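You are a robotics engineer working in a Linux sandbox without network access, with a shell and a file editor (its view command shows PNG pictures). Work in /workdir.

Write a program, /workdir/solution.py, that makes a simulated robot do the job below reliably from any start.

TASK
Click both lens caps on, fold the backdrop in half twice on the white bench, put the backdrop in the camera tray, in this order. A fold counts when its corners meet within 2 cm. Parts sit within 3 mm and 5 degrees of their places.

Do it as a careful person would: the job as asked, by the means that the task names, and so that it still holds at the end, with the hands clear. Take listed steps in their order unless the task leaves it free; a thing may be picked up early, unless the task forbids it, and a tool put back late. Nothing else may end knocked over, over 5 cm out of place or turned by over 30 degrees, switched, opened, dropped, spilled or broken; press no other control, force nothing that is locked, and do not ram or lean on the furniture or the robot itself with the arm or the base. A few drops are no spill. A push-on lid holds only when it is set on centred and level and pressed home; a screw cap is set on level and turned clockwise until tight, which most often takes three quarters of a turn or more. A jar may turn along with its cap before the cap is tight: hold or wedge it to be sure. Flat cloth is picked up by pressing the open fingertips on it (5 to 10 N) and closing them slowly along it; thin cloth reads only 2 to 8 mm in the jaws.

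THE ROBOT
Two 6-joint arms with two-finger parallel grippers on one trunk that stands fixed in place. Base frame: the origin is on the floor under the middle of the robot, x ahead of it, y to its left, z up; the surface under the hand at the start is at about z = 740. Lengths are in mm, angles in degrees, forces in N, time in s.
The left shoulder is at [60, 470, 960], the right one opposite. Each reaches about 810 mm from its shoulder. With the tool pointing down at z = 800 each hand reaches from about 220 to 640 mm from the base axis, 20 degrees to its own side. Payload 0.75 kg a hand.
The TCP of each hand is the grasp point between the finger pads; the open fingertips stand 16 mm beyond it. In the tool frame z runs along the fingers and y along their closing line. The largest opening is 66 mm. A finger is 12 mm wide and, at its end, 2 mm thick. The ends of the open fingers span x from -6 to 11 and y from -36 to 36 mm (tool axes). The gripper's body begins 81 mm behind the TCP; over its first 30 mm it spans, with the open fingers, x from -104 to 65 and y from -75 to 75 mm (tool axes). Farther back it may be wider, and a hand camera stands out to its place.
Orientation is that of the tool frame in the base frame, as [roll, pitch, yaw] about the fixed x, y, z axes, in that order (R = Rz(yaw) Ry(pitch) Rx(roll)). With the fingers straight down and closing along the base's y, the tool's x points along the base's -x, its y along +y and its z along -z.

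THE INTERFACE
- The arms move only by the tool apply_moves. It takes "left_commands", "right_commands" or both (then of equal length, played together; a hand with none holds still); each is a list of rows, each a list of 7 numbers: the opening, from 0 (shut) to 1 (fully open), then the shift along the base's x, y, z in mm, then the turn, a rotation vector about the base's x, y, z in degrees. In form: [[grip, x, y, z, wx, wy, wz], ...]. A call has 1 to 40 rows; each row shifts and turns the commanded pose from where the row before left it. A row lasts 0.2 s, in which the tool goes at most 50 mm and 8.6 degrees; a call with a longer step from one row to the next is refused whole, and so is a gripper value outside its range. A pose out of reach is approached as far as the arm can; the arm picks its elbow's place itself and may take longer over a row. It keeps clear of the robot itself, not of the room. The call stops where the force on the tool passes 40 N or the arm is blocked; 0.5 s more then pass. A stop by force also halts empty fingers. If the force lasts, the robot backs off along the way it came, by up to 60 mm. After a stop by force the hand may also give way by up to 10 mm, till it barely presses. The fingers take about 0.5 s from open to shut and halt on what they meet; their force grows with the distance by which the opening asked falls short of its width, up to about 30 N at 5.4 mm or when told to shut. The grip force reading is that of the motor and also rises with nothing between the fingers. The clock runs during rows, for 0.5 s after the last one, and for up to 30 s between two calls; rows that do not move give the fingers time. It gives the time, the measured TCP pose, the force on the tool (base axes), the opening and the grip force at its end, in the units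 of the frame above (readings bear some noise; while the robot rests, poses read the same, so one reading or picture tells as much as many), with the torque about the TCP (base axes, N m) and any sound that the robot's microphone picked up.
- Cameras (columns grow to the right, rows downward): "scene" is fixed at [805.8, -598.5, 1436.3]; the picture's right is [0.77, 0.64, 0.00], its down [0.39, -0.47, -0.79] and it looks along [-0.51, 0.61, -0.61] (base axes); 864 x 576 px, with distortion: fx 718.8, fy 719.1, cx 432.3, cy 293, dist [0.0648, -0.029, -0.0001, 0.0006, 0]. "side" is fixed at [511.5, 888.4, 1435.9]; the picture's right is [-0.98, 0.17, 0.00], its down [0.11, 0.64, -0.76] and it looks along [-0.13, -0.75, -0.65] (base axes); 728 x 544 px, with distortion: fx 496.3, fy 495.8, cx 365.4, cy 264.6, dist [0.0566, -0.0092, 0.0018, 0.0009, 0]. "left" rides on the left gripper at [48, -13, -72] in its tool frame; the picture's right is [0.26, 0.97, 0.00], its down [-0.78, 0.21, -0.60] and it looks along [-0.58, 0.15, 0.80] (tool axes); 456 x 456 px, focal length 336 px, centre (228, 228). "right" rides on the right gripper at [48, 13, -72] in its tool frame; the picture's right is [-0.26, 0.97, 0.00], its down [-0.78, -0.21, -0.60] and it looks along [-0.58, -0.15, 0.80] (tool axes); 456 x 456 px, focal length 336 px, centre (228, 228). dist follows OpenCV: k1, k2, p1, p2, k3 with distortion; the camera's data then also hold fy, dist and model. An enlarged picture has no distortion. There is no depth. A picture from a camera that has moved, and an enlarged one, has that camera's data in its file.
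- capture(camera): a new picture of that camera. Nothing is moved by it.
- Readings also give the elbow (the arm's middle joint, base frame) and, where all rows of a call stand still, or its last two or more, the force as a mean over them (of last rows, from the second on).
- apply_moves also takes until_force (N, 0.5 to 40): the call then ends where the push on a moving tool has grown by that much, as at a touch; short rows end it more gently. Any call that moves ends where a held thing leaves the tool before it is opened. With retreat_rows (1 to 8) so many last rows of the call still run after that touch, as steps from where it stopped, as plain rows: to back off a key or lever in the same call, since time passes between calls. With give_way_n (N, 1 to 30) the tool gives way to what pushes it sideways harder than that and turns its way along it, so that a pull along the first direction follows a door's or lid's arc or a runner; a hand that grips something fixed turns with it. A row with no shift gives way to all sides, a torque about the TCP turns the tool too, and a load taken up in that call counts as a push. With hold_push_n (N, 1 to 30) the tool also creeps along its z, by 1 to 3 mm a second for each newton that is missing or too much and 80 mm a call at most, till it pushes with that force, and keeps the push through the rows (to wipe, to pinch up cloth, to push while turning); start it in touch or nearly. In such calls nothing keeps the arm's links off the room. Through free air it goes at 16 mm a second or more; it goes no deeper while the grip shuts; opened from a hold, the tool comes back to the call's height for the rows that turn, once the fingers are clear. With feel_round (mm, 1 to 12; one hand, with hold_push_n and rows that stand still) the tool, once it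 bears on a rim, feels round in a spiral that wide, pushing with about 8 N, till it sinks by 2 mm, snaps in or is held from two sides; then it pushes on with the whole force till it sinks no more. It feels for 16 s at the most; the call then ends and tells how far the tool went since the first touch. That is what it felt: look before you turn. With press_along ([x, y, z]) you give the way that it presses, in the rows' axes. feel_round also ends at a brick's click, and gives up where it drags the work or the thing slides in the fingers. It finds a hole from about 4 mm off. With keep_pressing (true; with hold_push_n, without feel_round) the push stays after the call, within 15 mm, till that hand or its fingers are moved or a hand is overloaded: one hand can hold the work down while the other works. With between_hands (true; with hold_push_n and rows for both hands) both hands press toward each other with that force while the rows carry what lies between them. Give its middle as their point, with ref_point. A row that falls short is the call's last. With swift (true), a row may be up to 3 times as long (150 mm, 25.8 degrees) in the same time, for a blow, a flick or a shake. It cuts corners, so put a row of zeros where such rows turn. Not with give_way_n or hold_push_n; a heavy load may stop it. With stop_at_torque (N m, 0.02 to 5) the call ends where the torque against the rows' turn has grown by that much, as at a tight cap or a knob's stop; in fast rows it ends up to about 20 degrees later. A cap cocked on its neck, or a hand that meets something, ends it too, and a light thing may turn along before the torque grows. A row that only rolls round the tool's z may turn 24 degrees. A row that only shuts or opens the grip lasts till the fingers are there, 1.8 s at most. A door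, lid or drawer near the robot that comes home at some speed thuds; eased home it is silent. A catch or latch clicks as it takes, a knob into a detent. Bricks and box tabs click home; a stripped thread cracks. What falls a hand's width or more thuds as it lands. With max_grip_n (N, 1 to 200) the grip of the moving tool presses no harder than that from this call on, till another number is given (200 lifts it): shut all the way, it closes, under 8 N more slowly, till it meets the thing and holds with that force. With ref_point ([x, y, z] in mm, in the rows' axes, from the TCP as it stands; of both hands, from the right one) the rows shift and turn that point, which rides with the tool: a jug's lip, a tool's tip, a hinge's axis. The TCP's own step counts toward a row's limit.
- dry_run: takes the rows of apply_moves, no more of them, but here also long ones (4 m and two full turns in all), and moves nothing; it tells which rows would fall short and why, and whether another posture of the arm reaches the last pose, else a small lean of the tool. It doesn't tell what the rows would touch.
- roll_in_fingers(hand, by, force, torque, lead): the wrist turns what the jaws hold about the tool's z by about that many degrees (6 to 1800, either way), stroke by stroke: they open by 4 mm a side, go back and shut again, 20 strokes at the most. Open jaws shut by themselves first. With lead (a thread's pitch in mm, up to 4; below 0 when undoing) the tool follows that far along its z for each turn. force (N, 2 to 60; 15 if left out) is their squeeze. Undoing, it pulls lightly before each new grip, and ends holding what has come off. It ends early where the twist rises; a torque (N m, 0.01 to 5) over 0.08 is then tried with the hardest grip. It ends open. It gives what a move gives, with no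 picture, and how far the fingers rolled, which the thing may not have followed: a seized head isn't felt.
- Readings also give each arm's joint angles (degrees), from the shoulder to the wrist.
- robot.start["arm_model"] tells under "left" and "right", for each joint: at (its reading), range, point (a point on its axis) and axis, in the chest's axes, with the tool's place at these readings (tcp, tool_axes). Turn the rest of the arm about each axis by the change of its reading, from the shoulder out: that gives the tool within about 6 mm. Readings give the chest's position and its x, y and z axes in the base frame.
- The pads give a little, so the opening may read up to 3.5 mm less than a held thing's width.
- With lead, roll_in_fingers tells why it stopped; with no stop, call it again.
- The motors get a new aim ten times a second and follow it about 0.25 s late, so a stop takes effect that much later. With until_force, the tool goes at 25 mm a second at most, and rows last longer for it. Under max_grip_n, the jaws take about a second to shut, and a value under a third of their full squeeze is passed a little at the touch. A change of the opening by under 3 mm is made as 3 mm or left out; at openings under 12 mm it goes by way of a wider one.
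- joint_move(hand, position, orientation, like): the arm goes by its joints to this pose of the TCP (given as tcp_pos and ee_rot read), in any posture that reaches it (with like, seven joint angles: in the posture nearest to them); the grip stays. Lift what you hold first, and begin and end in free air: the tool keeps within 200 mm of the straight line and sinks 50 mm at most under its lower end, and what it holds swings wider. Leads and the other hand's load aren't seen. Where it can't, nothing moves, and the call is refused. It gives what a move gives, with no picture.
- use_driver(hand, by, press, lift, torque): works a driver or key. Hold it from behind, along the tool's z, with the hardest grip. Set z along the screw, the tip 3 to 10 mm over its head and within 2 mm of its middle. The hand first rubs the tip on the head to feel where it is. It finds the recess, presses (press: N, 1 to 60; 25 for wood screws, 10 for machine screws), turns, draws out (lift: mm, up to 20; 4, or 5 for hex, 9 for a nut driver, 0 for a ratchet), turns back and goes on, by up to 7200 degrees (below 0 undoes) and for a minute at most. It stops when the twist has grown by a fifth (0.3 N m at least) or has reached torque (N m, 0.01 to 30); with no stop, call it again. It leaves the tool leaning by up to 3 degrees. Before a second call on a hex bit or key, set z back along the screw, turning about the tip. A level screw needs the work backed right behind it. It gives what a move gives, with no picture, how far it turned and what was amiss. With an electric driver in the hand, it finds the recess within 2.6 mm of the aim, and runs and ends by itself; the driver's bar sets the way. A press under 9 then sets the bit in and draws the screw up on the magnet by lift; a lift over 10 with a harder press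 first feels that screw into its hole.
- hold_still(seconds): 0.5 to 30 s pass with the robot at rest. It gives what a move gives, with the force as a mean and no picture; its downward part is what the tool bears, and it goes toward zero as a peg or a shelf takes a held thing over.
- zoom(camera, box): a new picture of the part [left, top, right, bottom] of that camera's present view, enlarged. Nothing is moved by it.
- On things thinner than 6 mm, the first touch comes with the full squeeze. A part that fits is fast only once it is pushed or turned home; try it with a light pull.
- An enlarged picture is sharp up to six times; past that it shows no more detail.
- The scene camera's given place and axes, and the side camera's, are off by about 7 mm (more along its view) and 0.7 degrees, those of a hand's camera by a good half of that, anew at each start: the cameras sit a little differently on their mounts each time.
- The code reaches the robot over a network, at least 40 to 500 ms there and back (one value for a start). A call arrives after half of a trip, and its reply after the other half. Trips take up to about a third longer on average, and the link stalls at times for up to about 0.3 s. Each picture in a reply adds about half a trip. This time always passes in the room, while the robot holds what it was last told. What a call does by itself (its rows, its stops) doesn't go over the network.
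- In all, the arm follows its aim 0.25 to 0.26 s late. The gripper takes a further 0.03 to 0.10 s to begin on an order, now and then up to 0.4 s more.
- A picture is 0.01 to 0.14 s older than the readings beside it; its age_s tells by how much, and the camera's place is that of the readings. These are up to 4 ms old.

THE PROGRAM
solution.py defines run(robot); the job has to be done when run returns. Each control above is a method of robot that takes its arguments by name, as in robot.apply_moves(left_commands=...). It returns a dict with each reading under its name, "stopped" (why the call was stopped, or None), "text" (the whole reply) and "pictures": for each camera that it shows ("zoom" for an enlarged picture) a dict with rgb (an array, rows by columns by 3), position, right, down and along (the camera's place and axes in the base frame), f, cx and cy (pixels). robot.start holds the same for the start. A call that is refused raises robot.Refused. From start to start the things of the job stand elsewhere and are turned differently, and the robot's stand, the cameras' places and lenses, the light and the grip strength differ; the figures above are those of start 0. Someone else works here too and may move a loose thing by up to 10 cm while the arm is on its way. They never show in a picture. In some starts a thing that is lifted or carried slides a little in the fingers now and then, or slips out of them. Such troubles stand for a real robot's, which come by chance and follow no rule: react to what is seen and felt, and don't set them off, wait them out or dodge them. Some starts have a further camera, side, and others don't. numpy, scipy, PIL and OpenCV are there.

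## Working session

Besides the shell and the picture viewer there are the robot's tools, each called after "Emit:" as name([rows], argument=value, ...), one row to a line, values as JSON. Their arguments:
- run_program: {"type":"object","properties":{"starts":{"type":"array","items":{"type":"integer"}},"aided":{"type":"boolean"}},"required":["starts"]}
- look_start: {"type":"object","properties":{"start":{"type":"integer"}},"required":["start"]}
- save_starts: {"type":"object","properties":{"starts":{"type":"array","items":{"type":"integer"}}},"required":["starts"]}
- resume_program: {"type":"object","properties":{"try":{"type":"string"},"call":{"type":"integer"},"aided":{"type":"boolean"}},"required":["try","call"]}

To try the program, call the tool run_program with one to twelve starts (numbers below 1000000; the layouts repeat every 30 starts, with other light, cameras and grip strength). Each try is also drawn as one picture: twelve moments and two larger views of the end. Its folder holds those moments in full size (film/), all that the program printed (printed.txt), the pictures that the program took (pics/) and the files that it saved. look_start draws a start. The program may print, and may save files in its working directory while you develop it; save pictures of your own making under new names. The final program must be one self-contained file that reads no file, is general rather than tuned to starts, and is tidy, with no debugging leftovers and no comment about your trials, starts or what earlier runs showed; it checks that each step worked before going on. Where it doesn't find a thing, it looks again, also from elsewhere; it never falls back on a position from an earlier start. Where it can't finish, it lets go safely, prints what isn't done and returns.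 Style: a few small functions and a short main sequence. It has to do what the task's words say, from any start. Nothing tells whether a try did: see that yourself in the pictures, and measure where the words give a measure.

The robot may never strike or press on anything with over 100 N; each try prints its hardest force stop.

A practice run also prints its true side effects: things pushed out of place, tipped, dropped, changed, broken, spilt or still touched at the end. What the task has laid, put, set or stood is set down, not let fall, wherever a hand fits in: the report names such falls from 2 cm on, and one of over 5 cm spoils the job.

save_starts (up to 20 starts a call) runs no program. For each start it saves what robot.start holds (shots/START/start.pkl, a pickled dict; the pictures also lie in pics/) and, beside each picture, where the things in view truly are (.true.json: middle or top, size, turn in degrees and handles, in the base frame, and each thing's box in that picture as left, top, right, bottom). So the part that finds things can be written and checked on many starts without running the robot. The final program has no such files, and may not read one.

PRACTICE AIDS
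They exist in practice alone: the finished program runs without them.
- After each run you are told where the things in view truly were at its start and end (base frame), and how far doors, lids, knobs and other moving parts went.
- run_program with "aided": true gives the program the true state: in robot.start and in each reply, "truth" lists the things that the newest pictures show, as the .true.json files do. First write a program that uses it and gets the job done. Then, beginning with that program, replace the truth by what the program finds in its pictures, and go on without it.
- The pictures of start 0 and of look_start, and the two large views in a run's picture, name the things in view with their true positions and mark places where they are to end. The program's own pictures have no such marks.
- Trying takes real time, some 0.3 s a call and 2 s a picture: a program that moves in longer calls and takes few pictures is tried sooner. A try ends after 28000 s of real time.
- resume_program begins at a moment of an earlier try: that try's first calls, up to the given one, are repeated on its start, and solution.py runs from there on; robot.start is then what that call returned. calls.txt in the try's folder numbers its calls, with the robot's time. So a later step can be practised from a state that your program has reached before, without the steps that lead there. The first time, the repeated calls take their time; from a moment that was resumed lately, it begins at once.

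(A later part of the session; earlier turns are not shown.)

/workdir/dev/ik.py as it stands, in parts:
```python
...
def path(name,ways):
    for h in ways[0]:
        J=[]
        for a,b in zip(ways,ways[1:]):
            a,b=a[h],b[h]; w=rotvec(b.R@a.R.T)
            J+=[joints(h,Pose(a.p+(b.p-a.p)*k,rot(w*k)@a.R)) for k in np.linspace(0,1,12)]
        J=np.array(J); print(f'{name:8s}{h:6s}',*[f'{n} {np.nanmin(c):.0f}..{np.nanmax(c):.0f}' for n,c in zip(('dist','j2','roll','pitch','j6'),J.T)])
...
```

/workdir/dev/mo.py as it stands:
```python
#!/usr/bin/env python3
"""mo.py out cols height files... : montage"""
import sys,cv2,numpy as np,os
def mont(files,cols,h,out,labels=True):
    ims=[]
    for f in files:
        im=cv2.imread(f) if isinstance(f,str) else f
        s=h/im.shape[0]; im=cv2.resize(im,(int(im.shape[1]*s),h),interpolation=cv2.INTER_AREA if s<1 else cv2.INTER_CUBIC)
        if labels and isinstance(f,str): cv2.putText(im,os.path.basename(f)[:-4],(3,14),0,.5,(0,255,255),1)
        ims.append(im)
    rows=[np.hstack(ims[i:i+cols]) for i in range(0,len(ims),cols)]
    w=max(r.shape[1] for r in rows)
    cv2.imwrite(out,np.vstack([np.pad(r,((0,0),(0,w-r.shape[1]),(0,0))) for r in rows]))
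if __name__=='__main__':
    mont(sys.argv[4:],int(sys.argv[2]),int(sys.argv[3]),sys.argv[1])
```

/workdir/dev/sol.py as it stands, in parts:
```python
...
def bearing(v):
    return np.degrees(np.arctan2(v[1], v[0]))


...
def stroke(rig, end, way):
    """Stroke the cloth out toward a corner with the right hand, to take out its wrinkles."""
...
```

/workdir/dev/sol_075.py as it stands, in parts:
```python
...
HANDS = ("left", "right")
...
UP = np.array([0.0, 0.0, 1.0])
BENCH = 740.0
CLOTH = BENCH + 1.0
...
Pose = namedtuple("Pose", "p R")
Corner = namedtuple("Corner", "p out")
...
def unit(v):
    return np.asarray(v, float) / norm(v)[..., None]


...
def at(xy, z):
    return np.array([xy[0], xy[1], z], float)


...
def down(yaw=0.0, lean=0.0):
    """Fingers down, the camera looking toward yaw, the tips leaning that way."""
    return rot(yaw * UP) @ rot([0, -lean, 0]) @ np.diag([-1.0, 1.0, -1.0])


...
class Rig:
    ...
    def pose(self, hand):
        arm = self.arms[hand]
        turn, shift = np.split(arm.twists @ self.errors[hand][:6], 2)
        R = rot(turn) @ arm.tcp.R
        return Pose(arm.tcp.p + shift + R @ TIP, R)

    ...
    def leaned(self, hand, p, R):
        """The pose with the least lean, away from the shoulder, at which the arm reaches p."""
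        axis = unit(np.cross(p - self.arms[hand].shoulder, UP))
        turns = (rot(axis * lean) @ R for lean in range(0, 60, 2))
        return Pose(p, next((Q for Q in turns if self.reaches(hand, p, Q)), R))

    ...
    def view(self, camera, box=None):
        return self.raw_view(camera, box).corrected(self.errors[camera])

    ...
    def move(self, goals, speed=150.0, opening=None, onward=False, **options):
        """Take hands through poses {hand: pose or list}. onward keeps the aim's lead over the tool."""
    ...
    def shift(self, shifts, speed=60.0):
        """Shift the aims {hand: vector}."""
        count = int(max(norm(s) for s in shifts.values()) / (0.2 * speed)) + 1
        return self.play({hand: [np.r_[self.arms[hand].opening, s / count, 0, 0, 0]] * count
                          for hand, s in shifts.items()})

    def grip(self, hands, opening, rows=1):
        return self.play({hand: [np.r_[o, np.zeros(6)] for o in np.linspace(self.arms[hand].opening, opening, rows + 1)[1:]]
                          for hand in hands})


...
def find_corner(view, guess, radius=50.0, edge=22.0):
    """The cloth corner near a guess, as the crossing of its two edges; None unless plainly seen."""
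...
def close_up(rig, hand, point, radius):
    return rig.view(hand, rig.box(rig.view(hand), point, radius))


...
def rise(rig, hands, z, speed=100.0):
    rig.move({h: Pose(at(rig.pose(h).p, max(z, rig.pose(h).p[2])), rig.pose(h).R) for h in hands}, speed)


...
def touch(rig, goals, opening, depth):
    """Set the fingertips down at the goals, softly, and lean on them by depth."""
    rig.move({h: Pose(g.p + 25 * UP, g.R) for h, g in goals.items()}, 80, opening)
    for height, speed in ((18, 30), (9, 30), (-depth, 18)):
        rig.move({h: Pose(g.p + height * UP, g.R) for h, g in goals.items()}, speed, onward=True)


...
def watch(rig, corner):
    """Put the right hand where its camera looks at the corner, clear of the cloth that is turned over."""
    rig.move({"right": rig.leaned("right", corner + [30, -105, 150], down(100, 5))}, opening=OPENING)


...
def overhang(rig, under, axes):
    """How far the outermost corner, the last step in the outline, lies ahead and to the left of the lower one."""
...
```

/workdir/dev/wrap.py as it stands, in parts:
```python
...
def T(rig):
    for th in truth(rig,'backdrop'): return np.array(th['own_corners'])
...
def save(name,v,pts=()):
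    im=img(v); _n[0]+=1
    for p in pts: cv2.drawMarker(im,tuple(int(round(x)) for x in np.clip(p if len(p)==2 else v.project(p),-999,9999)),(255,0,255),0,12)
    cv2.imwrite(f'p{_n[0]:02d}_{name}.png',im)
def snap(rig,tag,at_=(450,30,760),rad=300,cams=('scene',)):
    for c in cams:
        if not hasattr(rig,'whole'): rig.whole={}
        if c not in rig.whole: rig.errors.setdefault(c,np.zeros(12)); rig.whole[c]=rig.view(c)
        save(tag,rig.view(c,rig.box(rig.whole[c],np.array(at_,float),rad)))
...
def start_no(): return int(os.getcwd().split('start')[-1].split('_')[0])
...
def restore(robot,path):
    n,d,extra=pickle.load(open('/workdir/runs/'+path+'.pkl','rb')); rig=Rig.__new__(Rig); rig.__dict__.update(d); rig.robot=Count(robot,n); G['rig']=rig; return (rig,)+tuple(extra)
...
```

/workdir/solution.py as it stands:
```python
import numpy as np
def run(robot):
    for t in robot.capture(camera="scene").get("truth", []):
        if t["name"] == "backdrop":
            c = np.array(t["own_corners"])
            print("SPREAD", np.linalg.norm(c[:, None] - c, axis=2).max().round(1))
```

Emit:
resume_program(try="075_start168", call=155, aided=true)

```text
start 168: the program ran to its end; ended at 185 s after 1 calls; force stops 0; side effects: none; picture: runs/078_start168/film.png
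truly, at the start (base frame, mm): lens cap middle [309.0, -250.0, 747.0], turned -61.0 degrees; lens cap middle [469.0, -375.0, 747.0], turned -87.0 degrees; backdrop middle [495.0, 29.0, 751.0], its own corners [[350.0, 154.0, 741.0], [403.0, -125.0, 741.0], [639.0, -96.0, 741.0], [592.0, 188.0, 741.0]], 53% lying open; white bench top [595.0, 470.0, 740.0], turned -90.0 degrees; backdrop tray top [465.0, 405.0, 744.0], turned -90.0 degrees; camera tray middle [465.0, 405.0, 757.0], turned -90.0 degrees
truly, at the end (base frame, mm): lens cap middle [529.0, -290.0, 821.0], turned -60.0 degrees; lens cap middle [461.0, -290.0, 821.0], turned -146.0 degrees; backdrop middle [508.0, -72.0, 746.0], its own corners [[556.0, -183.0, 746.0], [556.0, -153.0, 741.0], [561.0, -180.0, 744.0], [563.0, -176.0, 747.0]], 27% lying open; white bench top [595.0, 470.0, 740.0], turned -90.0 degrees; backdrop tray top [465.0, 405.0, 744.0], turned -90.0 degrees; camera tray middle [465.0, 405.0, 757.0], turned -90.0 degrees; filter bowl middle [575.0, -630.0, 790.0], turned -90.0 degrees
SPREAD 30.4
```

Emit:
resume_program(try="075_start169", call=156, aided=true)

```text
start 169: the program ran to its end; ended at 181 s after 1 calls; force stops 0; side effects: none; picture: runs/079_start169/film.png
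truly, at the start (base frame, mm): lens cap middle [465.0, -185.0, 747.0], turned -74.0 degrees; lens cap middle [373.0, -308.0, 747.0], turned -118.0 degrees; backdrop middle [495.0, 29.0, 751.0], its own corners [[350.0, 154.0, 741.0], [403.0, -125.0, 741.0], [639.0, -96.0, 741.0], [592.0, 188.0, 741.0]], 53% lying open; white bench top [595.0, 470.0, 740.0], turned -90.0 degrees; backdrop tray top [465.0, 405.0, 744.0], turned -90.0 degrees
truly, at the end (base frame, mm): lens cap middle [529.0, -290.0, 821.0], turned -25.0 degrees; lens cap middle [461.0, -290.0, 821.0], turned -122.0 degrees; backdrop middle [502.0, -66.0, 746.0], its own corners [[554.0, -172.0, 746.0], [562.0, -165.0, 742.0], [563.0, -172.0, 744.0], [565.0, -165.0, 744.0]], 27% lying open; white bench top [595.0, 470.0, 740.0], turned -90.0 degrees; backdrop tray top [465.0, 405.0, 744.0], turned -90.0 degrees; camera tray middle [465.0, 405.0, 757.0], turned -90.0 degrees; filter bowl middle [575.0, -630.0, 790.0], turned -90.0 degrees
SPREAD 13.2
```

Emit:
resume_program(try="075_start170", call=157, aided=true)

```text
start 170: the program ran to its end; ended at 181 s after 1 calls; force stops 0; side effects: none; picture: runs/080_start170/film.png
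truly, at the start (base frame, mm): lens cap middle [294.0, -271.0, 747.0], turned -56.0 degrees; lens cap middle [353.0, -358.0, 747.0], turned -69.0 degrees; backdrop middle [495.0, 29.0, 751.0], its own corners [[350.0, 154.0, 741.0], [403.0, -125.0, 741.0], [639.0, -96.0, 741.0], [592.0, 188.0, 741.0]], 53% lying open; white bench top [595.0, 470.0, 740.0], turned -90.0 degrees; backdrop tray top [465.0, 405.0, 744.0], turned -90.0 degrees; camera tray middle [465.0, 405.0, 757.0], turned -90.0 degrees
truly, at the end (base frame, mm): lens cap middle [529.0, -290.0, 821.0], turned -56.0 degrees; lens cap middle [461.0, -290.0, 821.0], turned -68.0 degrees; backdrop middle [499.0, -64.0, 745.0], its own corners [[551.0, -170.0, 746.0], [559.0, -163.0, 741.0], [559.0, -170.0, 743.0], [560.0, -166.0, 745.0]], 27% lying open; white bench top [595.0, 470.0, 740.0], turned -90.0 degrees; backdrop tray top [465.0, 405.0, 744.0], turned -90.0 degrees; camera tray middle [465.0, 405.0, 757.0], turned -90.0 degrees; filter bowl middle [575.0, -630.0, 790.0], turned -90.0 degrees
SPREAD 11.7
```

Emit:
resume_program(try="075_start171", call=193, aided=true)

```text
start 171: the program ran to its end; ended at 309 s after 1 calls; force stops 0; side effects: none; picture: runs/081_start171/film.png
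truly, at the start (base frame, mm): lens cap middle [489.0, -148.0, 747.0], turned -97.0 degrees; lens cap middle [358.0, -327.0, 747.0], turned -76.0 degrees; backdrop middle [495.0, 29.0, 751.0], its own corners [[350.0, 154.0, 741.0], [403.0, -125.0, 741.0], [639.0, -96.0, 741.0], [592.0, 188.0, 741.0]], 53% lying open; white bench top [595.0, 470.0, 740.0], turned -90.0 degrees; backdrop tray top [465.0, 405.0, 744.0], turned -90.0 degrees; camera tray middle [465.0, 405.0, 757.0], turned -90.0 degrees
truly, at the end (base frame, mm): lens cap middle [529.0, -290.0, 821.0], turned -33.0 degrees; lens cap middle [461.0, -290.0, 821.0], turned -78.0 degrees; backdrop middle [504.0, -64.0, 745.0], its own corners [[557.0, -170.0, 746.0], [564.0, -164.0, 741.0], [564.0, -171.0, 743.0], [564.0, -167.0, 745.0]], 27% lying open; white bench top [595.0, 470.0, 740.0], turned -90.0 degrees; backdrop tray top [465.0, 405.0, 744.0], turned -90.0 degrees; camera tray middle [465.0, 405.0, 757.0], turned -90.0 degrees; filter bowl middle [575.0, -630.0, 790.0], turned -90.0 degrees
SPREAD 10.5
```

Emit:
resume_program(try="075_start172", call=165, aided=true)

```text
start 172: the program ran to its end; ended at 189 s after 1 calls; force stops 0; side effects: none; picture: runs/082_start172/film.png
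truly, at the start (base frame, mm): lens cap middle [366.0, -177.0, 747.0], turned -69.0 degrees; lens cap middle [370.0, -307.0, 747.0], turned -67.0 degrees; backdrop middle [495.0, 29.0, 751.0], its own corners [[350.0, 154.0, 741.0], [403.0, -125.0, 741.0], [639.0, -96.0, 741.0], [592.0, 188.0, 741.0]], 53% lying open; white bench top [595.0, 470.0, 740.0], turned -90.0 degrees; backdrop tray top [465.0, 405.0, 744.0], turned -90.0 degrees; camera tray middle [465.0, 405.0, 757.0], turned -90.0 degrees
truly, at the end (base frame, mm): lens cap middle [529.0, -290.0, 821.0], turned -69.0 degrees; lens cap middle [461.0, -290.0, 821.0], turned 30.0 degrees; backdrop middle [497.0, -69.0, 746.0], its own corners [[548.0, -179.0, 745.0], [553.0, -171.0, 741.0], [554.0, -178.0, 743.0], [555.0, -173.0, 744.0]], 27% lying open; white bench top [595.0, 470.0, 740.0], turned -90.0 degrees; backdrop tray top [465.0, 405.0, 744.0], turned -90.0 degrees; camera tray middle [465.0, 405.0, 757.0], turned -90.0 degrees; filter bowl middle [575.0, -630.0, 790.0], turned -90.0 degrees
SPREAD 10.2
```

Emit:
resume_program(try="075_start173", call=156, aided=true)

```text
start 173: the program ran to its end; ended at 238 s after 1 calls; force stops 0; side effects: none; picture: runs/083_start173/film.png
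truly, at the start (base frame, mm): lens cap middle [377.0, -188.0, 747.0], turned -100.0 degrees; lens cap middle [295.0, -289.0, 747.0], turned -64.0 degrees; backdrop middle [495.0, 29.0, 751.0], its own corners [[350.0, 154.0, 741.0], [403.0, -125.0, 741.0], [639.0, -96.0, 741.0], [592.0, 188.0, 741.0]], 53% lying open; white bench top [595.0, 470.0, 740.0], turned -90.0 degrees; backdrop tray top [465.0, 405.0, 744.0], turned -90.0 degrees; camera tray middle [465.0, 405.0, 757.0], turned -90.0 degrees
truly, at the end (base frame, mm): lens cap middle [461.0, -290.0, 821.0], turned -101.0 degrees; lens cap middle [529.0, -290.0, 821.0], turned -64.0 degrees; backdrop middle [487.0, -71.0, 745.0], its own corners [[542.0, -177.0, 745.0], [544.0, -173.0, 741.0], [546.0, -179.0, 743.0], [550.0, -173.0, 744.0]], 28% lying open; white bench top [595.0, 470.0, 740.0], turned -90.0 degrees; backdrop tray top [465.0, 405.0, 744.0], turned -90.0 degrees; camera tray middle [465.0, 405.0, 757.0], turned -90.0 degrees; filter bowl middle [575.0, -630.0, 790.0], turned -90.0 degrees
SPREAD 9.0
```

Emit:
resume_program(try="075_start174", call=166, aided=true)

```text
start 174: the program ran to its end; ended at 249 s after 1 calls; force stops 0; side effects: none; picture: runs/084_start174/film.png
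truly, at the start (base frame, mm): lens cap middle [410.0, -165.0, 747.0], turned -57.0 degrees; lens cap middle [333.0, -223.0, 747.0], turned -97.0 degrees; backdrop middle [495.0, 29.0, 751.0], its own corners [[350.0, 154.0, 741.0], [403.0, -125.0, 741.0], [639.0, -96.0, 741.0], [592.0, 188.0, 741.0]], 53% lying open; white bench top [595.0, 470.0, 740.0], turned -90.0 degrees; backdrop tray top [465.0, 405.0, 744.0], turned -90.0 degrees; camera tray middle [465.0, 405.0, 757.0], turned -90.0 degrees
truly, at the end (base frame, mm): lens cap middle [461.0, -290.0, 821.0], turned -117.0 degrees; lens cap middle [529.0, -290.0, 821.0], turned -81.0 degrees; backdrop middle [507.0, -73.0, 745.0], its own corners [[556.0, -184.0, 745.0], [563.0, -175.0, 741.0], [562.0, -182.0, 743.0], [564.0, -179.0, 744.0]], 27% lying open; white bench top [595.0, 470.0, 740.0], turned -90.0 degrees; backdrop tray top [465.0, 405.0, 744.0], turned -90.0 degrees; camera tray middle [465.0, 405.0, 757.0], turned -90.0 degrees; filter bowl middle [575.0, -630.0, 790.0], turned -90.0 degrees
SPREAD 12.1
```

Emit:
resume_program(try="075_start175", call=155, aided=true)

```text
start 175: the program ran to its end; ended at 220 s after 1 calls; force stops 0; side effects: none; picture: runs/085_start175/film.png
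truly, at the start (base frame, mm): lens cap middle [425.0, -196.0, 747.0], turned -76.0 degrees; lens cap middle [329.0, -273.0, 747.0], turned -108.0 degrees; backdrop middle [495.0, 29.0, 751.0], its own corners [[350.0, 154.0, 741.0], [403.0, -125.0, 741.0], [639.0, -96.0, 741.0], [592.0, 188.0, 741.0]], 53% lying open; white bench top [595.0, 470.0, 740.0], turned -90.0 degrees; backdrop tray top [465.0, 405.0, 744.0], turned -90.0 degrees; camera tray middle [465.0, 405.0, 757.0], turned -90.0 degrees
truly, at the end (base frame, mm): lens cap middle [461.0, -290.0, 821.0], turned -55.0 degrees; lens cap middle [529.0, -290.0, 821.0], turned -103.0 degrees; backdrop middle [507.0, -66.0, 745.0], its own corners [[560.0, -172.0, 745.0], [566.0, -167.0, 741.0], [565.0, -175.0, 743.0], [567.0, -169.0, 744.0]], 28% lying open; white bench top [595.0, 470.0, 740.0], turned -90.0 degrees; backdrop tray top [465.0, 405.0, 744.0], turned -90.0 degrees; camera tray middle [465.0, 405.0, 757.0], turned -90.0 degrees; filter bowl middle [575.0, -630.0, 790.0], turned -90.0 degrees
SPREAD 8.8
```

Emit:
resume_program(try="075_start176", call=164, aided=true)

```text
start 176: the program ran to its end; ended at 211 s after 1 calls; force stops 0; side effects: none; picture: runs/086_start176/film.png
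truly, at the start (base frame, mm): lens cap middle [374.0, -193.0, 747.0], turned -104.0 degrees; lens cap middle [318.0, -276.0, 747.0], turned -72.0 degrees; backdrop middle [495.0, 29.0, 751.0], its own corners [[350.0, 154.0, 741.0], [403.0, -125.0, 741.0], [639.0, -96.0, 741.0], [592.0, 188.0, 741.0]], 53% lying open; white bench top [595.0, 470.0, 740.0], turned -90.0 degrees; backdrop tray top [465.0, 405.0, 744.0], turned -90.0 degrees; camera tray middle [465.0, 405.0, 757.0], turned -90.0 degrees
truly, at the end (base frame, mm): lens cap middle [461.0, -290.0, 821.0], turned -104.0 degrees; lens cap middle [529.0, -290.0, 821.0], turned -76.0 degrees; backdrop middle [509.0, -69.0, 746.0], its own corners [[562.0, -176.0, 746.0], [567.0, -168.0, 741.0], [569.0, -174.0, 743.0], [569.0, -172.0, 745.0]], 27% lying open; white bench top [595.0, 470.0, 740.0], turned -90.0 degrees; backdrop tray top [465.0, 405.0, 744.0], turned -90.0 degrees; camera tray middle [465.0, 405.0, 757.0], turned -90.0 degrees; filter bowl middle [575.0, -630.0, 790.0], turned -90.0 degrees
SPREAD 10.7
```

Emit:
resume_program(try="075_start177", call=156, aided=true)

```text
start 177: the program ran to its end; ended at 210 s after 1 calls; force stops 0; side effects: none; picture: runs/087_start177/film.png
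truly, at the start (base frame, mm): lens cap middle [375.0, -175.0, 747.0], turned -75.0 degrees; lens cap middle [371.0, -284.0, 747.0], turned -104.0 degrees; backdrop middle [495.0, 29.0, 751.0], its own corners [[350.0, 154.0, 741.0], [403.0, -125.0, 741.0], [639.0, -96.0, 741.0], [592.0, 188.0, 741.0]], 53% lying open; white bench top [595.0, 470.0, 740.0], turned -90.0 degrees; backdrop tray top [465.0, 405.0, 744.0], turned -90.0 degrees; camera tray middle [465.0, 405.0, 757.0], turned -90.0 degrees
truly, at the end (base frame, mm): lens cap middle [529.0, -290.0, 821.0], turned -83.0 degrees; lens cap middle [461.0, -290.0, 821.0], turned -103.0 degrees; backdrop middle [497.0, -78.0, 747.0], its own corners [[549.0, -187.0, 746.0], [556.0, -178.0, 741.0], [557.0, -184.0, 743.0], [560.0, -180.0, 744.0]], 27% lying open; white bench top [595.0, 470.0, 740.0], turned -90.0 degrees; backdrop tray top [465.0, 405.0, 744.0], turned -90.0 degrees; camera tray middle [465.0, 405.0, 757.0], turned -90.0 degrees
SPREAD 13.2
```

```bash
cd /workdir; cp dev/sol_075.py solution.py; awk '$4=="zoom"{printf "%s ",$1}' runs/075_start168/calls.txt; echo; ls runs/075_start168/pics | grep -v json | tr '\n' ' '; sed -n '112,140p' runs/075_start168/calls.txt | tr '\n' ';'
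```

```text
1 2 5 6 9 10 13 14 17 18 20 22 23 25 26 28 30 32 33 41 42 48 49 51 53 55 56 64 65 71 72 74 75 76 85 86 87 96 97 98 100 101 118 119 126 127 137 138 139 140 142 143 144 145 147 148 149 150 151 152 157 159 161 183 
000_left.png 000_right.png 000_scene.png 000_side.png 001_zoom.png 002_zoom.png 005_zoom.png 006_zoom.png 010_zoom.png 011_zoom.png 014_zoom.png 015_zoom.png 019_zoom.png 020_zoom.png 023_zoom.png 025_zoom.png 026_zoom.png 028_zoom.png 029_zoom.png 032_zoom.png 034_zoom.png 037_zoom.png 038_zoom.png 048_zoom.png 049_zoom.png 056_zoom.png 057_zoom.png 059_zoom.png 062_zoom.png 064_zoom.png 065_zoom.png 075_zoom.png 076_zoom.png 084_zoom.png 085_zoom.png 088_zoom.png 089_zoom.png 090_zoom.png 101_zoom.png 102_zoom.png 103_zoom.png 114_zoom.png 115_zoom.png 116_zoom.png 119_zoom.png 120_zoom.png 140_zoom.png 141_zoom.png 149_zoom.png 150_zoom.png 162_zoom.png 163_zoom.png 164_zoom.png 165_zoom.png 167_zoom.png 168_zoom.png 169_zoom.png 170_zoom.png 172_zoom.png 173_zoom.png 174_zoom.png 175_zoom.png 176_zoom.png 177_zoom.png 183_zoom.png 186_zoom.png 188_zoom.png 213_zoom.png 112 137.9 s apply_moves;113 140.2 s apply_moves;114 141.4 s apply_moves;115 143.1 s apply_moves;116 144.9 s apply_moves;117 147.4 s apply_moves;118 147.5 s zoom;119 147.7 s zoom;120 149.7 s apply_moves;121 151.3 s apply_moves;122 152.9 s apply_moves;123 154.6 s apply_moves;124 156.0 s apply_moves;125 157.3 s apply_moves;126 157.4 s zoom;127 157.6 s zoom;128 159.6 s apply_moves;129 161.0 s apply_moves;130 162.3 s apply_moves;131 163.3 s apply_moves;132 164.8 s apply_moves;133 166.7 s apply_moves;134 168.3 s apply_moves;135 170.6 s apply_moves;136 171.6 s apply_moves;137 171.8 s zoom;138 172.0 s zoom;139 172.2 s zoom;140 172.4 s zoom;
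```

```bash
cd /workdir; p=runs/075_start168/pics; python3 dev/mo.py m.png 4 330 $p/141_zoom.png $p/150_zoom.png $p/163_zoom.png $p/177_zoom.png runs/075_start167/pics/141_zoom.png runs/066_start75/p02_low.png runs/067_start135/p02_low.png runs/069_start143/p02_low.png; grep -c "^LOW None" runs/06[6-9]*/log.txt runs/07*/log.txt | grep -v ":0" | tr '\n' ' '
```

```text
runs/066_start75/log.txt:1 runs/067_start135/log.txt:1 runs/069_start135/log.txt:1 runs/069_start152/log.txt:1 [ WARN:0@0.050] global loadsave.cpp:275 findDecoder imread_('runs/075_start167/pics/141_zoom.png'): can't open/read file: check file path/integrity
Traceback (most recent call last):
  File "/workdir/dev/mo.py", line 15, in <module>
    mont(sys.argv[4:],int(sys.argv[2]),int(sys.argv[3]),sys.argv[1])
    ~~~~^^^^^^^^^^^^^^^^^^^^^^^^^^^^^^^^^^^^^^^^^^^^^^^^^^^^^^^^^^^^
  File "/workdir/dev/mo.py", line 8, in mont
    s=h/im.shape[0]; im=cv2.resize(im,(int(im.shape[1]*s),h),interpolation=cv2.INTER_AREA if s<1 else cv2.INTER_CUBIC)
        ^^^^^^^^
AttributeError: 'NoneType' object has no attribute 'shape'
```

View /workdir/m.png

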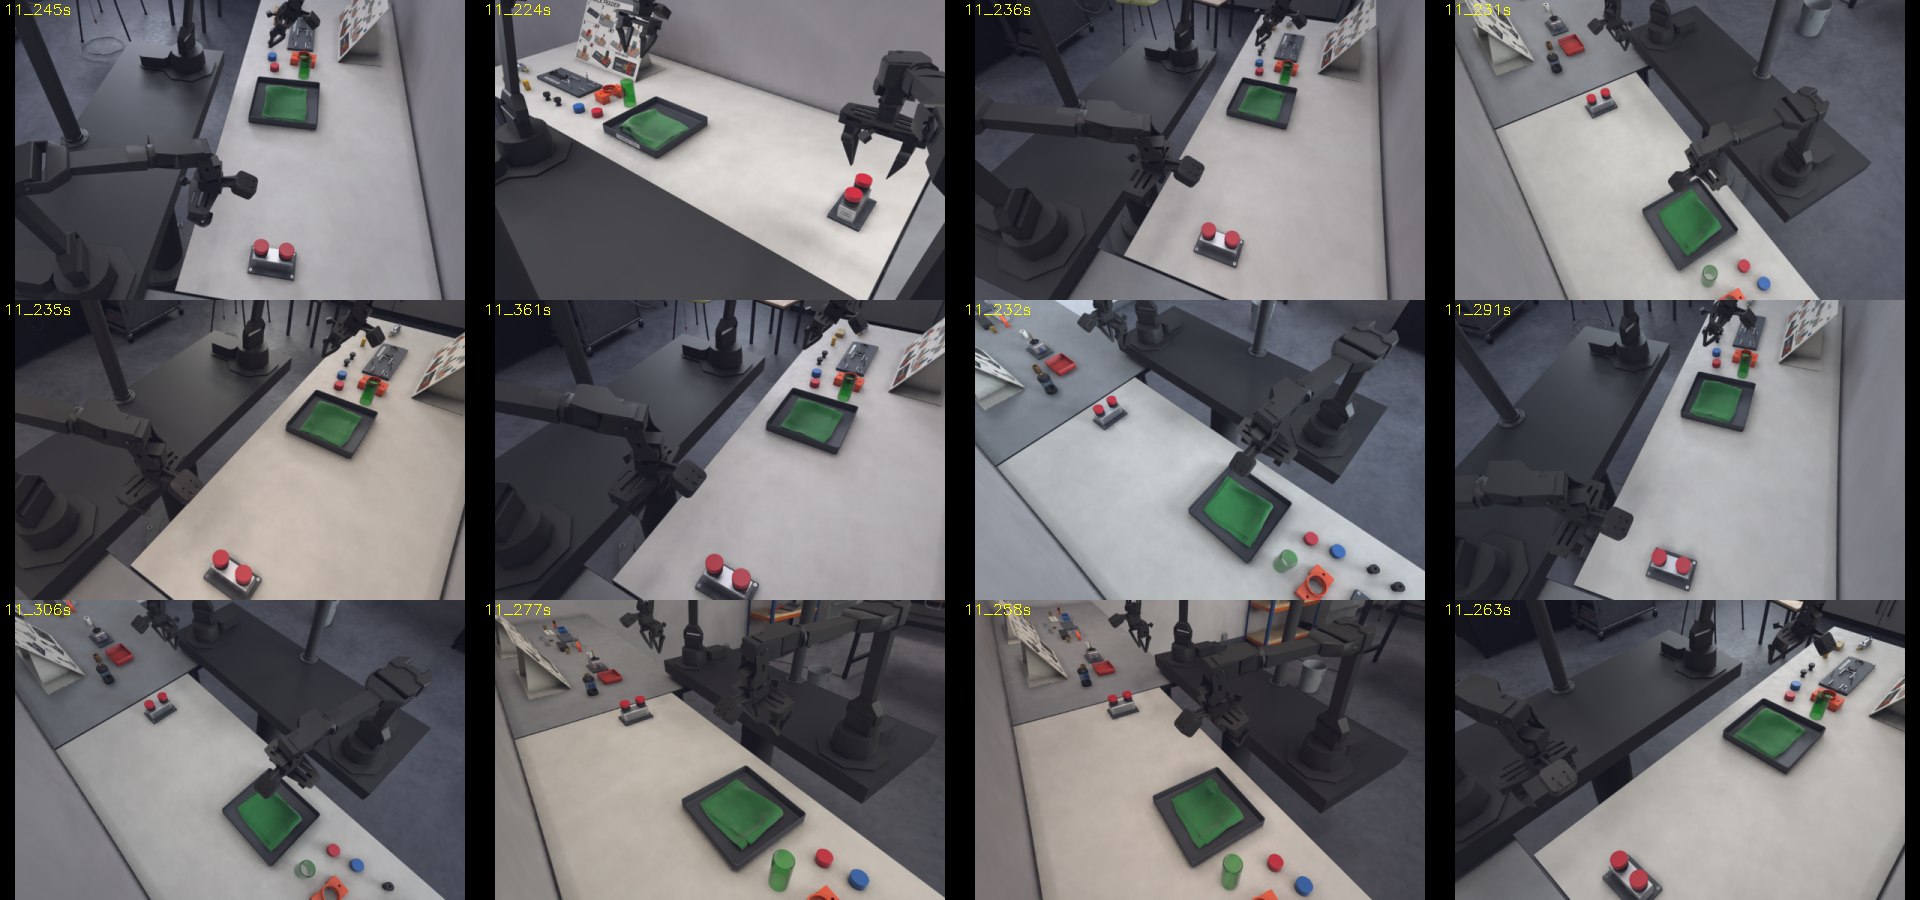

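```bash
cd /workdir; p=runs/075_start168/pics; python3 dev/mo.py m.png 4 300 $p/141_zoom.png $p/150_zoom.png $p/163_zoom.png $p/177_zoom.png runs/069_start150/p02_low.png runs/066_start75/p02_low.png runs/067_start135/p02_low.png runs/069_start143/p02_low.png && echo ok; grep -h -E "^(LOW|PAIR)" runs/066_start75/log.txt runs/067_start135/log.txt
```

```text
ok
PAIR [-2.  4.] [-1.  3.]
LOW None [[-1.0, -8.0, 2.0], [-0.0, -12.0, 4.0]]
LOW [ 2. -6.] [[-0.0, -9.0, 1.0], [-2.0, -15.0, 1.0]]
PAIR [-4.  6.] [-6.  3.]
LOW None [[-9.0, -10.0, 1.0], [-3.0, -13.0, 3.0]]
LOW [ 1. -7.] [[-5.0, -11.0, 0.0], [-5.0, -16.0, 2.0]]
```

View /workdir/m.png

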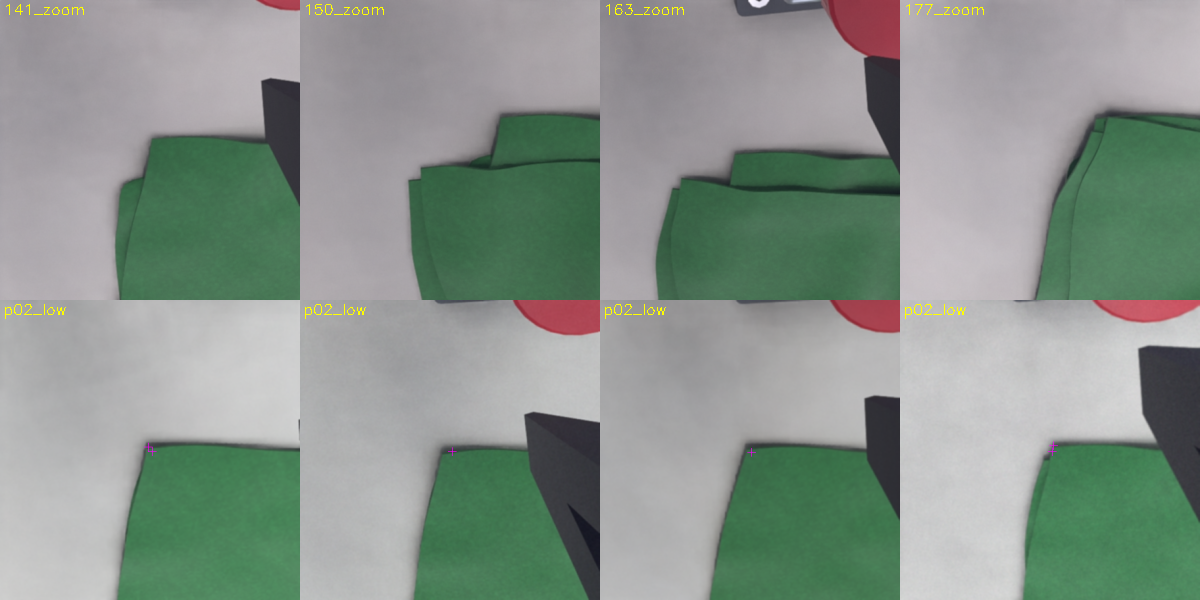

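```bash
cd /workdir; cat > dev/exp_ear.py <<'E'
from wrap import *
def pair(rig,tag,axes):
    c=T(rig); print(tag,((c[1]-c[2])@axes).round().astype(int).tolist(),'c2',c[2].astype(int).tolist())
def go(robot,path,plan):
    rig,=restore(robot,'069_start%d/lay1'%start_no())
    start, end = (at(rig.pose(h).p, CLOTH + 1) for h in HANDS)
    left = unit(start - end); ahead = np.cross(left, UP); axes=np.c_[ahead,left,UP]
    rig.grip(["right"], 30, rows=2); rise(rig, ["right"], BENCH + 140)
    g=Corner(end + 138 * ahead + 4 * left, unit(ahead - left))
    def look(tag):
        watch(rig,g.p); v=close_up(rig,'right',g.p,70); save(tag,v); c=find_corner(v,g,22); pair(rig,tag,axes)
        print('  corner',c and ((c.p-g.p)@axes).round(),'step',sol.overhang(rig,(c or g).p,axes).round())
    look('first')
    for first,*shifts in plan:
        s=rig.leaned("right", at(g.p+axes@np.r_[first,0], BENCH + 3), down(100))
        rig.move({"right": Pose(s.p + 80 * UP, s.R)}, opening=0)
        touch(rig, {"right": s}, 0, 3)
        for d in shifts:
            rig.shift({"right": axes@np.r_[d,0]}, 40); rig.view('scene'); pair(rig,f' shift{d}',axes)
        rise(rig, ["right"], BENCH + 80)
        look('after')
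E
cat > solution.py <<'E'
import sys; sys.path.insert(0,'/workdir/dev')
from exp_ear import *
def run(robot): go(robot,None,[((-40,50),(-12,20),(-12,20),(-6,10),(15,-25),(15,-25))])
E
```

```text
(no output)
```

Emit:
resume_program(try="069_start135", call=116, aided=true)

```text
start 135: the program ran to its end; ended at 177 s after 28 calls; force stops 0; side effects: backdrop is still touched; picture: runs/088_start135/film.png
truly, at the start (base frame, mm): lens cap middle [468.0, -151.0, 747.0], turned -68.0 degrees; lens cap middle [386.0, -282.0, 747.0], turned -95.0 degrees; backdrop middle [495.0, 29.0, 751.0], its own corners [[350.0, 154.0, 741.0], [403.0, -125.0, 741.0], [639.0, -96.0, 741.0], [592.0, 188.0, 741.0]], 53% lying open; white bench top [595.0, 470.0, 740.0], turned -90.0 degrees; backdrop tray top [465.0, 405.0, 744.0], turned -90.0 degrees; camera tray middle [465.0, 405.0, 757.0], turned -90.0 degrees
truly, at the end (base frame, mm): lens cap middle [529.0, -290.0, 821.0], turned -12.0 degrees; lens cap middle [461.0, -290.0, 821.0], turned -100.0 degrees; backdrop middle [494.0, 30.0, 743.0], its own corners [[597.0, 221.0, 741.0], [547.0, -168.0, 741.0], [543.0, -176.0, 744.0], [599.0, 215.0, 743.0]], 52% lying open; white bench top [595.0, 470.0, 740.0], turned -90.0 degrees; backdrop tray top [465.0, 405.0, 744.0], turned -90.0 degrees; camera tray middle [465.0, 405.0, 757.0], turned -90.0 degrees; filter bowl middle [575.0, -630.0, 790.0], turned -90.0 degrees; stack tube middle [525.0, 610.0, 790.0], turned -90.0 degrees; test slug middle [395.0, 640.0, 752.0], turned -90.0 degrees
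first [-18, 23, -17] c2 [545, -183, 758]
  corner None step [ 3. 49.  0.]
 shift(-12, 20) [0, 6, -24] c2 [538, -157, 765]
 shift(-12, 20) [0, 5, -23] c2 [532, -133, 764]
 shift(-6, 10) [0, 5, -22] c2 [528, -122, 763]
 shift(15, -25) [1, 7, -9] c2 [538, -136, 750]
 shift(15, -25) [2, 8, -5] c2 [549, -164, 746]
after [3, 8, -3] c2 [543, -176, 744]
  corner [-7.  5.  0.] step [4. 7. 0.]
```

Emit:
resume_program(try="069_start152", call=127, aided=true)

```text
start 152: the program ran to its end; ended at 186 s after 28 calls; force stops 0; side effects: backdrop is still touched; picture: runs/089_start152/film.png
truly, at the start (base frame, mm): lens cap middle [368.0, -241.0, 747.0], turned -97.0 degrees; lens cap middle [296.0, -319.0, 747.0], turned -55.0 degrees; backdrop middle [495.0, 29.0, 751.0], its own corners [[350.0, 154.0, 741.0], [403.0, -125.0, 741.0], [639.0, -96.0, 741.0], [592.0, 188.0, 741.0]], 53% lying open; white bench top [595.0, 470.0, 740.0], turned -90.0 degrees; backdrop tray top [465.0, 405.0, 744.0], turned -90.0 degrees; camera tray middle [465.0, 405.0, 757.0], turned -90.0 degrees
truly, at the end (base frame, mm): lens cap middle [461.0, -290.0, 821.0], turned -101.0 degrees; lens cap middle [529.0, -290.0, 821.0], turned -56.0 degrees; backdrop middle [486.0, 34.0, 743.0], its own corners [[584.0, 227.0, 741.0], [528.0, -148.0, 741.0], [539.0, -173.0, 741.0], [587.0, 223.0, 743.0]], 52% lying open; white bench top [595.0, 470.0, 740.0], turned -90.0 degrees; backdrop tray top [465.0, 405.0, 744.0], turned -90.0 degrees; camera tray middle [465.0, 405.0, 757.0], turned -90.0 degrees; filter bowl middle [575.0, -630.0, 790.0], turned -90.0 degrees; stack tube middle [525.0, 610.0, 790.0], turned -90.0 degrees; test slug middle [395.0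, 640.0, 752.0], turned -90.0 degrees
first [-20, 22, -16] c2 [544, -176, 757]
  corner None step [ 4. 48.  0.]
 shift(-12, 20) [-13, 23, -5] c2 [539, -156, 746]
 shift(-12, 20) [-13, 23, -4] c2 [530, -135, 745]
 shift(-6, 10) [-14, 24, -4] c2 [525, -124, 745]
 shift(15, -25) [-13, 24, -2] c2 [529, -137, 743]
 shift(15, -25) [-13, 24, -2] c2 [543, -163, 743]
after [-13, 24, 0] c2 [539, -173, 741]
  corner [-6.  0.  0.] step [ 5. 22.  0.]
```

```bash
cd /workdir; cat >> dev/exp_ear.py <<'E'
def lift(robot,where,yaw,opening,path,pre=False):
    rig,=restore(robot,'069_start%d/lay1'%start_no())
    start, end = (at(rig.pose(h).p, CLOTH + 1) for h in HANDS)
    left = unit(start - end); ahead = np.cross(left, UP); axes=np.c_[ahead,left,UP]
    rig.grip(["right"], 30, rows=2); rise(rig, ["right"], BENCH + 140)
    g=Corner(end + 138 * ahead + 4 * left, unit(ahead - left))
    def look(tag):
        watch(rig,g.p); v=close_up(rig,'right',g.p,70); save(tag,v); c=find_corner(v,g,22); pair(rig,tag,axes)
        print('  corner',c and ((c.p-g.p)@axes).round(),'step',sol.overhang(rig,(c or g).p,axes).round())
    if pre: sol.stroke(rig, g.p - 15 * g.out, unit(at(g.p - rig.pose("left").p, 0)))
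    look('first')
    s=rig.leaned("right", at(g.p+axes@np.r_[where,0], CLOTH+1), down(bearing(ahead)+yaw))
    rig.move({"right": Pose(s.p + 80 * UP, s.R)}, opening=opening)
    touch(rig, {"right": s}, opening, 6)
    rig.grip(["right"],0,rows=6); print('w',rig.arms['right'].width)
    for d in path:
        rig.move({"right": Pose(s.p+axes@d,s.R)}, 50); rig.view('scene'); pair(rig,f' at{d}',axes); snap(rig,'lift',g.p,110)
    rig.grip(["right"],40,rows=3); rise(rig, ["right"], BENCH + 80)
    look('after')
    sol.stroke(rig, g.p - 15 * g.out, unit(at(g.p - rig.pose("left").p, 0)))
    look('stroked')
E
cat > solution.py <<'E'
import sys; sys.path.insert(0,'/workdir/dev')
from exp_ear import *
def run(robot): lift(robot,(-18,62),0,62,[(0,0,30),(0,0,55),(0,15,30),(0,20,12)],pre=True)
E
```

```text
(no output)
```

Emit:
resume_program(try="069_start152", call=127, aided=true)

```text
start 152: the program ran to its end; ended at 222 s after 51 calls; force stops 0; side effects: backdrop is still touched; picture: runs/090_start152/film.png
truly, at the start (base frame, mm): lens cap middle [368.0, -241.0, 747.0], turned -97.0 degrees; lens cap middle [296.0, -319.0, 747.0], turned -55.0 degrees; backdrop middle [495.0, 29.0, 751.0], its own corners [[350.0, 154.0, 741.0], [403.0, -125.0, 741.0], [639.0, -96.0, 741.0], [592.0, 188.0, 741.0]], 53% lying open; white bench top [595.0, 470.0, 740.0], turned -90.0 degrees; backdrop tray top [465.0, 405.0, 744.0], turned -90.0 degrees; camera tray middle [465.0, 405.0, 757.0], turned -90.0 degrees
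truly, at the end (base frame, mm): lens cap middle [461.0, -290.0, 821.0], turned -101.0 degrees; lens cap middle [529.0, -290.0, 821.0], turned -56.0 degrees; backdrop middle [493.0, 30.0, 744.0], its own corners [[580.0, 215.0, 741.0], [541.0, -154.0, 741.0], [565.0, -170.0, 743.0], [586.0, 210.0, 743.0]], 48% lying open; white bench top [595.0, 470.0, 740.0], turned -90.0 degrees; backdrop tray top [465.0, 405.0, 744.0], turned -90.0 degrees; camera tray middle [465.0, 405.0, 757.0], turned -90.0 degrees; filter bowl middle [575.0, -630.0, 790.0], turned -90.0 degrees; stack tube middle [525.0, 610.0, 790.0], turned -90.0 degrees; test slug middle [395.0, 640.0, 752.0], turned -90.0 degrees
first [-13, 26, 0] c2 [545, -180, 741]
  corner [ 1. -6.  0.] step [ 5. 26.  0.]
w 4.1
 at(0, 0, 30) [-14, 26, -6] c2 [547, -166, 747]
 at(0, 0, 55) [-12, 26, -32] c2 [544, -168, 773]
 at(0, 15, 30) [-26, 1, -19] c2 [561, -144, 760]
 at(0, 20, 12) [-28, -2, -7] c2 [563, -142, 748]
after [-28, 0, -7] c2 [563, -144, 748]
  corner None step [15. 36.  0.]
stroked [-25, 14, -2] c2 [565, -170, 743]
  corner [20.  7.  0.] step [0. 0. 0.]
```

Emit:
resume_program(try="069_start135", call=116, aided=true)

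```text
start 135: the program ran to its end; ended at 212 s after 51 calls; force stops 0; side effects: backdrop is still touched; picture: runs/091_start135/film.png
truly, at the start (base frame, mm): lens cap middle [468.0, -151.0, 747.0], turned -68.0 degrees; lens cap middle [386.0, -282.0, 747.0], turned -95.0 degrees; backdrop middle [495.0, 29.0, 751.0], its own corners [[350.0, 154.0, 741.0], [403.0, -125.0, 741.0], [639.0, -96.0, 741.0], [592.0, 188.0, 741.0]], 53% lying open; white bench top [595.0, 470.0, 740.0], turned -90.0 degrees; backdrop tray top [465.0, 405.0, 744.0], turned -90.0 degrees; camera tray middle [465.0, 405.0, 757.0], turned -90.0 degrees
truly, at the end (base frame, mm): lens cap middle [529.0, -290.0, 821.0], turned -12.0 degrees; lens cap middle [461.0, -290.0, 821.0], turned -100.0 degrees; backdrop middle [494.0, 23.0, 744.0], its own corners [[591.0, 208.0, 741.0], [541.0, -156.0, 741.0], [547.0, -186.0, 746.0], [595.0, 194.0, 743.0]], 49% lying open; white bench top [595.0, 470.0, 740.0], turned -90.0 degrees; backdrop tray top [465.0, 405.0, 744.0], turned -90.0 degrees; camera tray middle [465.0, 405.0, 757.0], turned -90.0 degrees; filter bowl middle [575.0, -630.0, 790.0], turned -90.0 degrees; stack tube middle [525.0, 610.0, 790.0], turned -90.0 degrees; test slug middle [395.0, 640.0, 752.0], turned -90.0 degrees
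first [-9, 28, -3] c2 [544, -188, 744]
  corner [-6. -7.  0.] step [ 8. 28.  0.]
w 0.8
 at(0, 0, 30) [-10, 22, -21] c2 [548, -158, 762]
 at(0, 0, 55) [-14, 27, -5] c2 [553, -165, 746]
 at(0, 15, 30) [-14, 27, -5] c2 [553, -165, 746]
 at(0, 20, 12) [-14, 27, -5] c2 [553, -165, 746]
after [-8, 33, -3] c2 [543, -181, 744]
  corner [-8. -0.  0.] step [ 9. 31.  0.]
stroked [-9, 29, -5] c2 [547, -186, 746]
  corner [-4. -3.  0.] step [10. 26.  0.]
```

```bash
cd /workdir; cat > solution.py <<'E'
import sys; sys.path.insert(0,'/workdir/dev')
from exp_ear import *
def run(robot): go(robot,None,[((-65,75),(-12,18),(-12,18),(24,-36),(4,-6))])
E
```

```text
(no output)
```

Emit:
resume_program(try="069_start152", call=127, aided=true)

```text
start 152: the program ran to its end; ended at 185 s after 26 calls; force stops 0; side effects: backdrop is still touched; picture: runs/092_start152/film.png
truly, at the start (base frame, mm): lens cap middle [368.0, -241.0, 747.0], turned -97.0 degrees; lens cap middle [296.0, -319.0, 747.0], turned -55.0 degrees; backdrop middle [495.0, 29.0, 751.0], its own corners [[350.0, 154.0, 741.0], [403.0, -125.0, 741.0], [639.0, -96.0, 741.0], [592.0, 188.0, 741.0]], 53% lying open; white bench top [595.0, 470.0, 740.0], turned -90.0 degrees; backdrop tray top [465.0, 405.0, 744.0], turned -90.0 degrees; camera tray middle [465.0, 405.0, 757.0], turned -90.0 degrees
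truly, at the end (base frame, mm): lens cap middle [461.0, -290.0, 821.0], turned -101.0 degrees; lens cap middle [529.0, -290.0, 821.0], turned -56.0 degrees; backdrop middle [486.0, 30.0, 744.0], its own corners [[584.0, 225.0, 741.0], [541.0, -173.0, 741.0], [539.0, -179.0, 741.0], [588.0, 219.0, 743.0]], 52% lying open; white bench top [595.0, 470.0, 740.0], turned -90.0 degrees; backdrop tray top [465.0, 405.0, 744.0], turned -90.0 degrees; camera tray middle [465.0, 405.0, 757.0], turned -90.0 degrees; filter bowl middle [575.0, -630.0, 790.0], turned -90.0 degrees; stack tube middle [525.0, 610.0, 790.0], turned -90.0 degrees; test slug middle [395.0, 640.0, 752.0], turned -90.0 degrees
first [-20, 22, -16] c2 [544, -176, 757]
  corner None step [ 4. 48.  0.]
 shift(-12, 18) [0, 6, -4] c2 [540, -159, 745]
 shift(-12, 18) [1, 6, -2] c2 [531, -140, 743]
 shift(24, -36) [1, 6, 0] c2 [541, -164, 741]
 shift(4, -6) [1, 6, 0] c2 [543, -171, 741]
after [1, 6, 0] c2 [539, -179, 741]
  corner [-5. -6.  0.] step [0. 0. 0.]
```

Emit:
resume_program(try="069_start135", call=116, aided=true)

```text
start 135: the program ran to its end; ended at 176 s after 26 calls; force stops 0; side effects: backdrop is still touched; picture: runs/093_start135/film.png
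truly, at the start (base frame, mm): lens cap middle [468.0, -151.0, 747.0], turned -68.0 degrees; lens cap middle [386.0, -282.0, 747.0], turned -95.0 degrees; backdrop middle [495.0, 29.0, 751.0], its own corners [[350.0, 154.0, 741.0], [403.0, -125.0, 741.0], [639.0, -96.0, 741.0], [592.0, 188.0, 741.0]], 53% lying open; white bench top [595.0, 470.0, 740.0], turned -90.0 degrees; backdrop tray top [465.0, 405.0, 744.0], turned -90.0 degrees; camera tray middle [465.0, 405.0, 757.0], turned -90.0 degrees
truly, at the end (base frame, mm): lens cap middle [529.0, -290.0, 821.0], turned -12.0 degrees; lens cap middle [461.0, -290.0, 821.0], turned -100.0 degrees; backdrop middle [496.0, 27.0, 744.0], its own corners [[595.0, 223.0, 741.0], [550.0, -175.0, 741.0], [546.0, -182.0, 742.0], [598.0, 216.0, 743.0]], 53% lying open; white bench top [595.0, 470.0, 740.0], turned -90.0 degrees; backdrop tray top [465.0, 405.0, 744.0], turned -90.0 degrees; camera tray middle [465.0, 405.0, 757.0], turned -90.0 degrees; filter bowl middle [575.0, -630.0, 790.0], turned -90.0 degrees; stack tube middle [525.0, 610.0, 790.0], turned -90.0 degrees; test slug middle [395.0, 640.0, 752.0], turned -90.0 degrees
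first [-18, 23, -17] c2 [545, -183, 758]
  corner None step [ 3. 48.  0.]
 shift(-12, 18) [2, 7, -1] c2 [543, -165, 742]
 shift(-12, 18) [3, 7, -2] c2 [535, -144, 743]
 shift(24, -36) [3, 8, -1] c2 [547, -167, 742]
 shift(4, -6) [2, 8, -1] c2 [551, -174, 742]
after [3, 7, -1] c2 [546, -182, 742]
  corner [-4. -2.  0.] step [4. 7. 0.]
```

```bash
cd /workdir; cat > solution.py <<'E'
import sys; sys.path.insert(0,'/workdir/dev')
from exp_ear import *
def run(robot): go(robot,None,[((-25,52),(15,-41)),((-65,75),(-12,18),(-12,18),(28,-42)),((-50,100),(0,30),(0,35),(3,-70)),((-20,42),(0,30),(0,30),(3,-64))])
E
```

```text
(no output)
```

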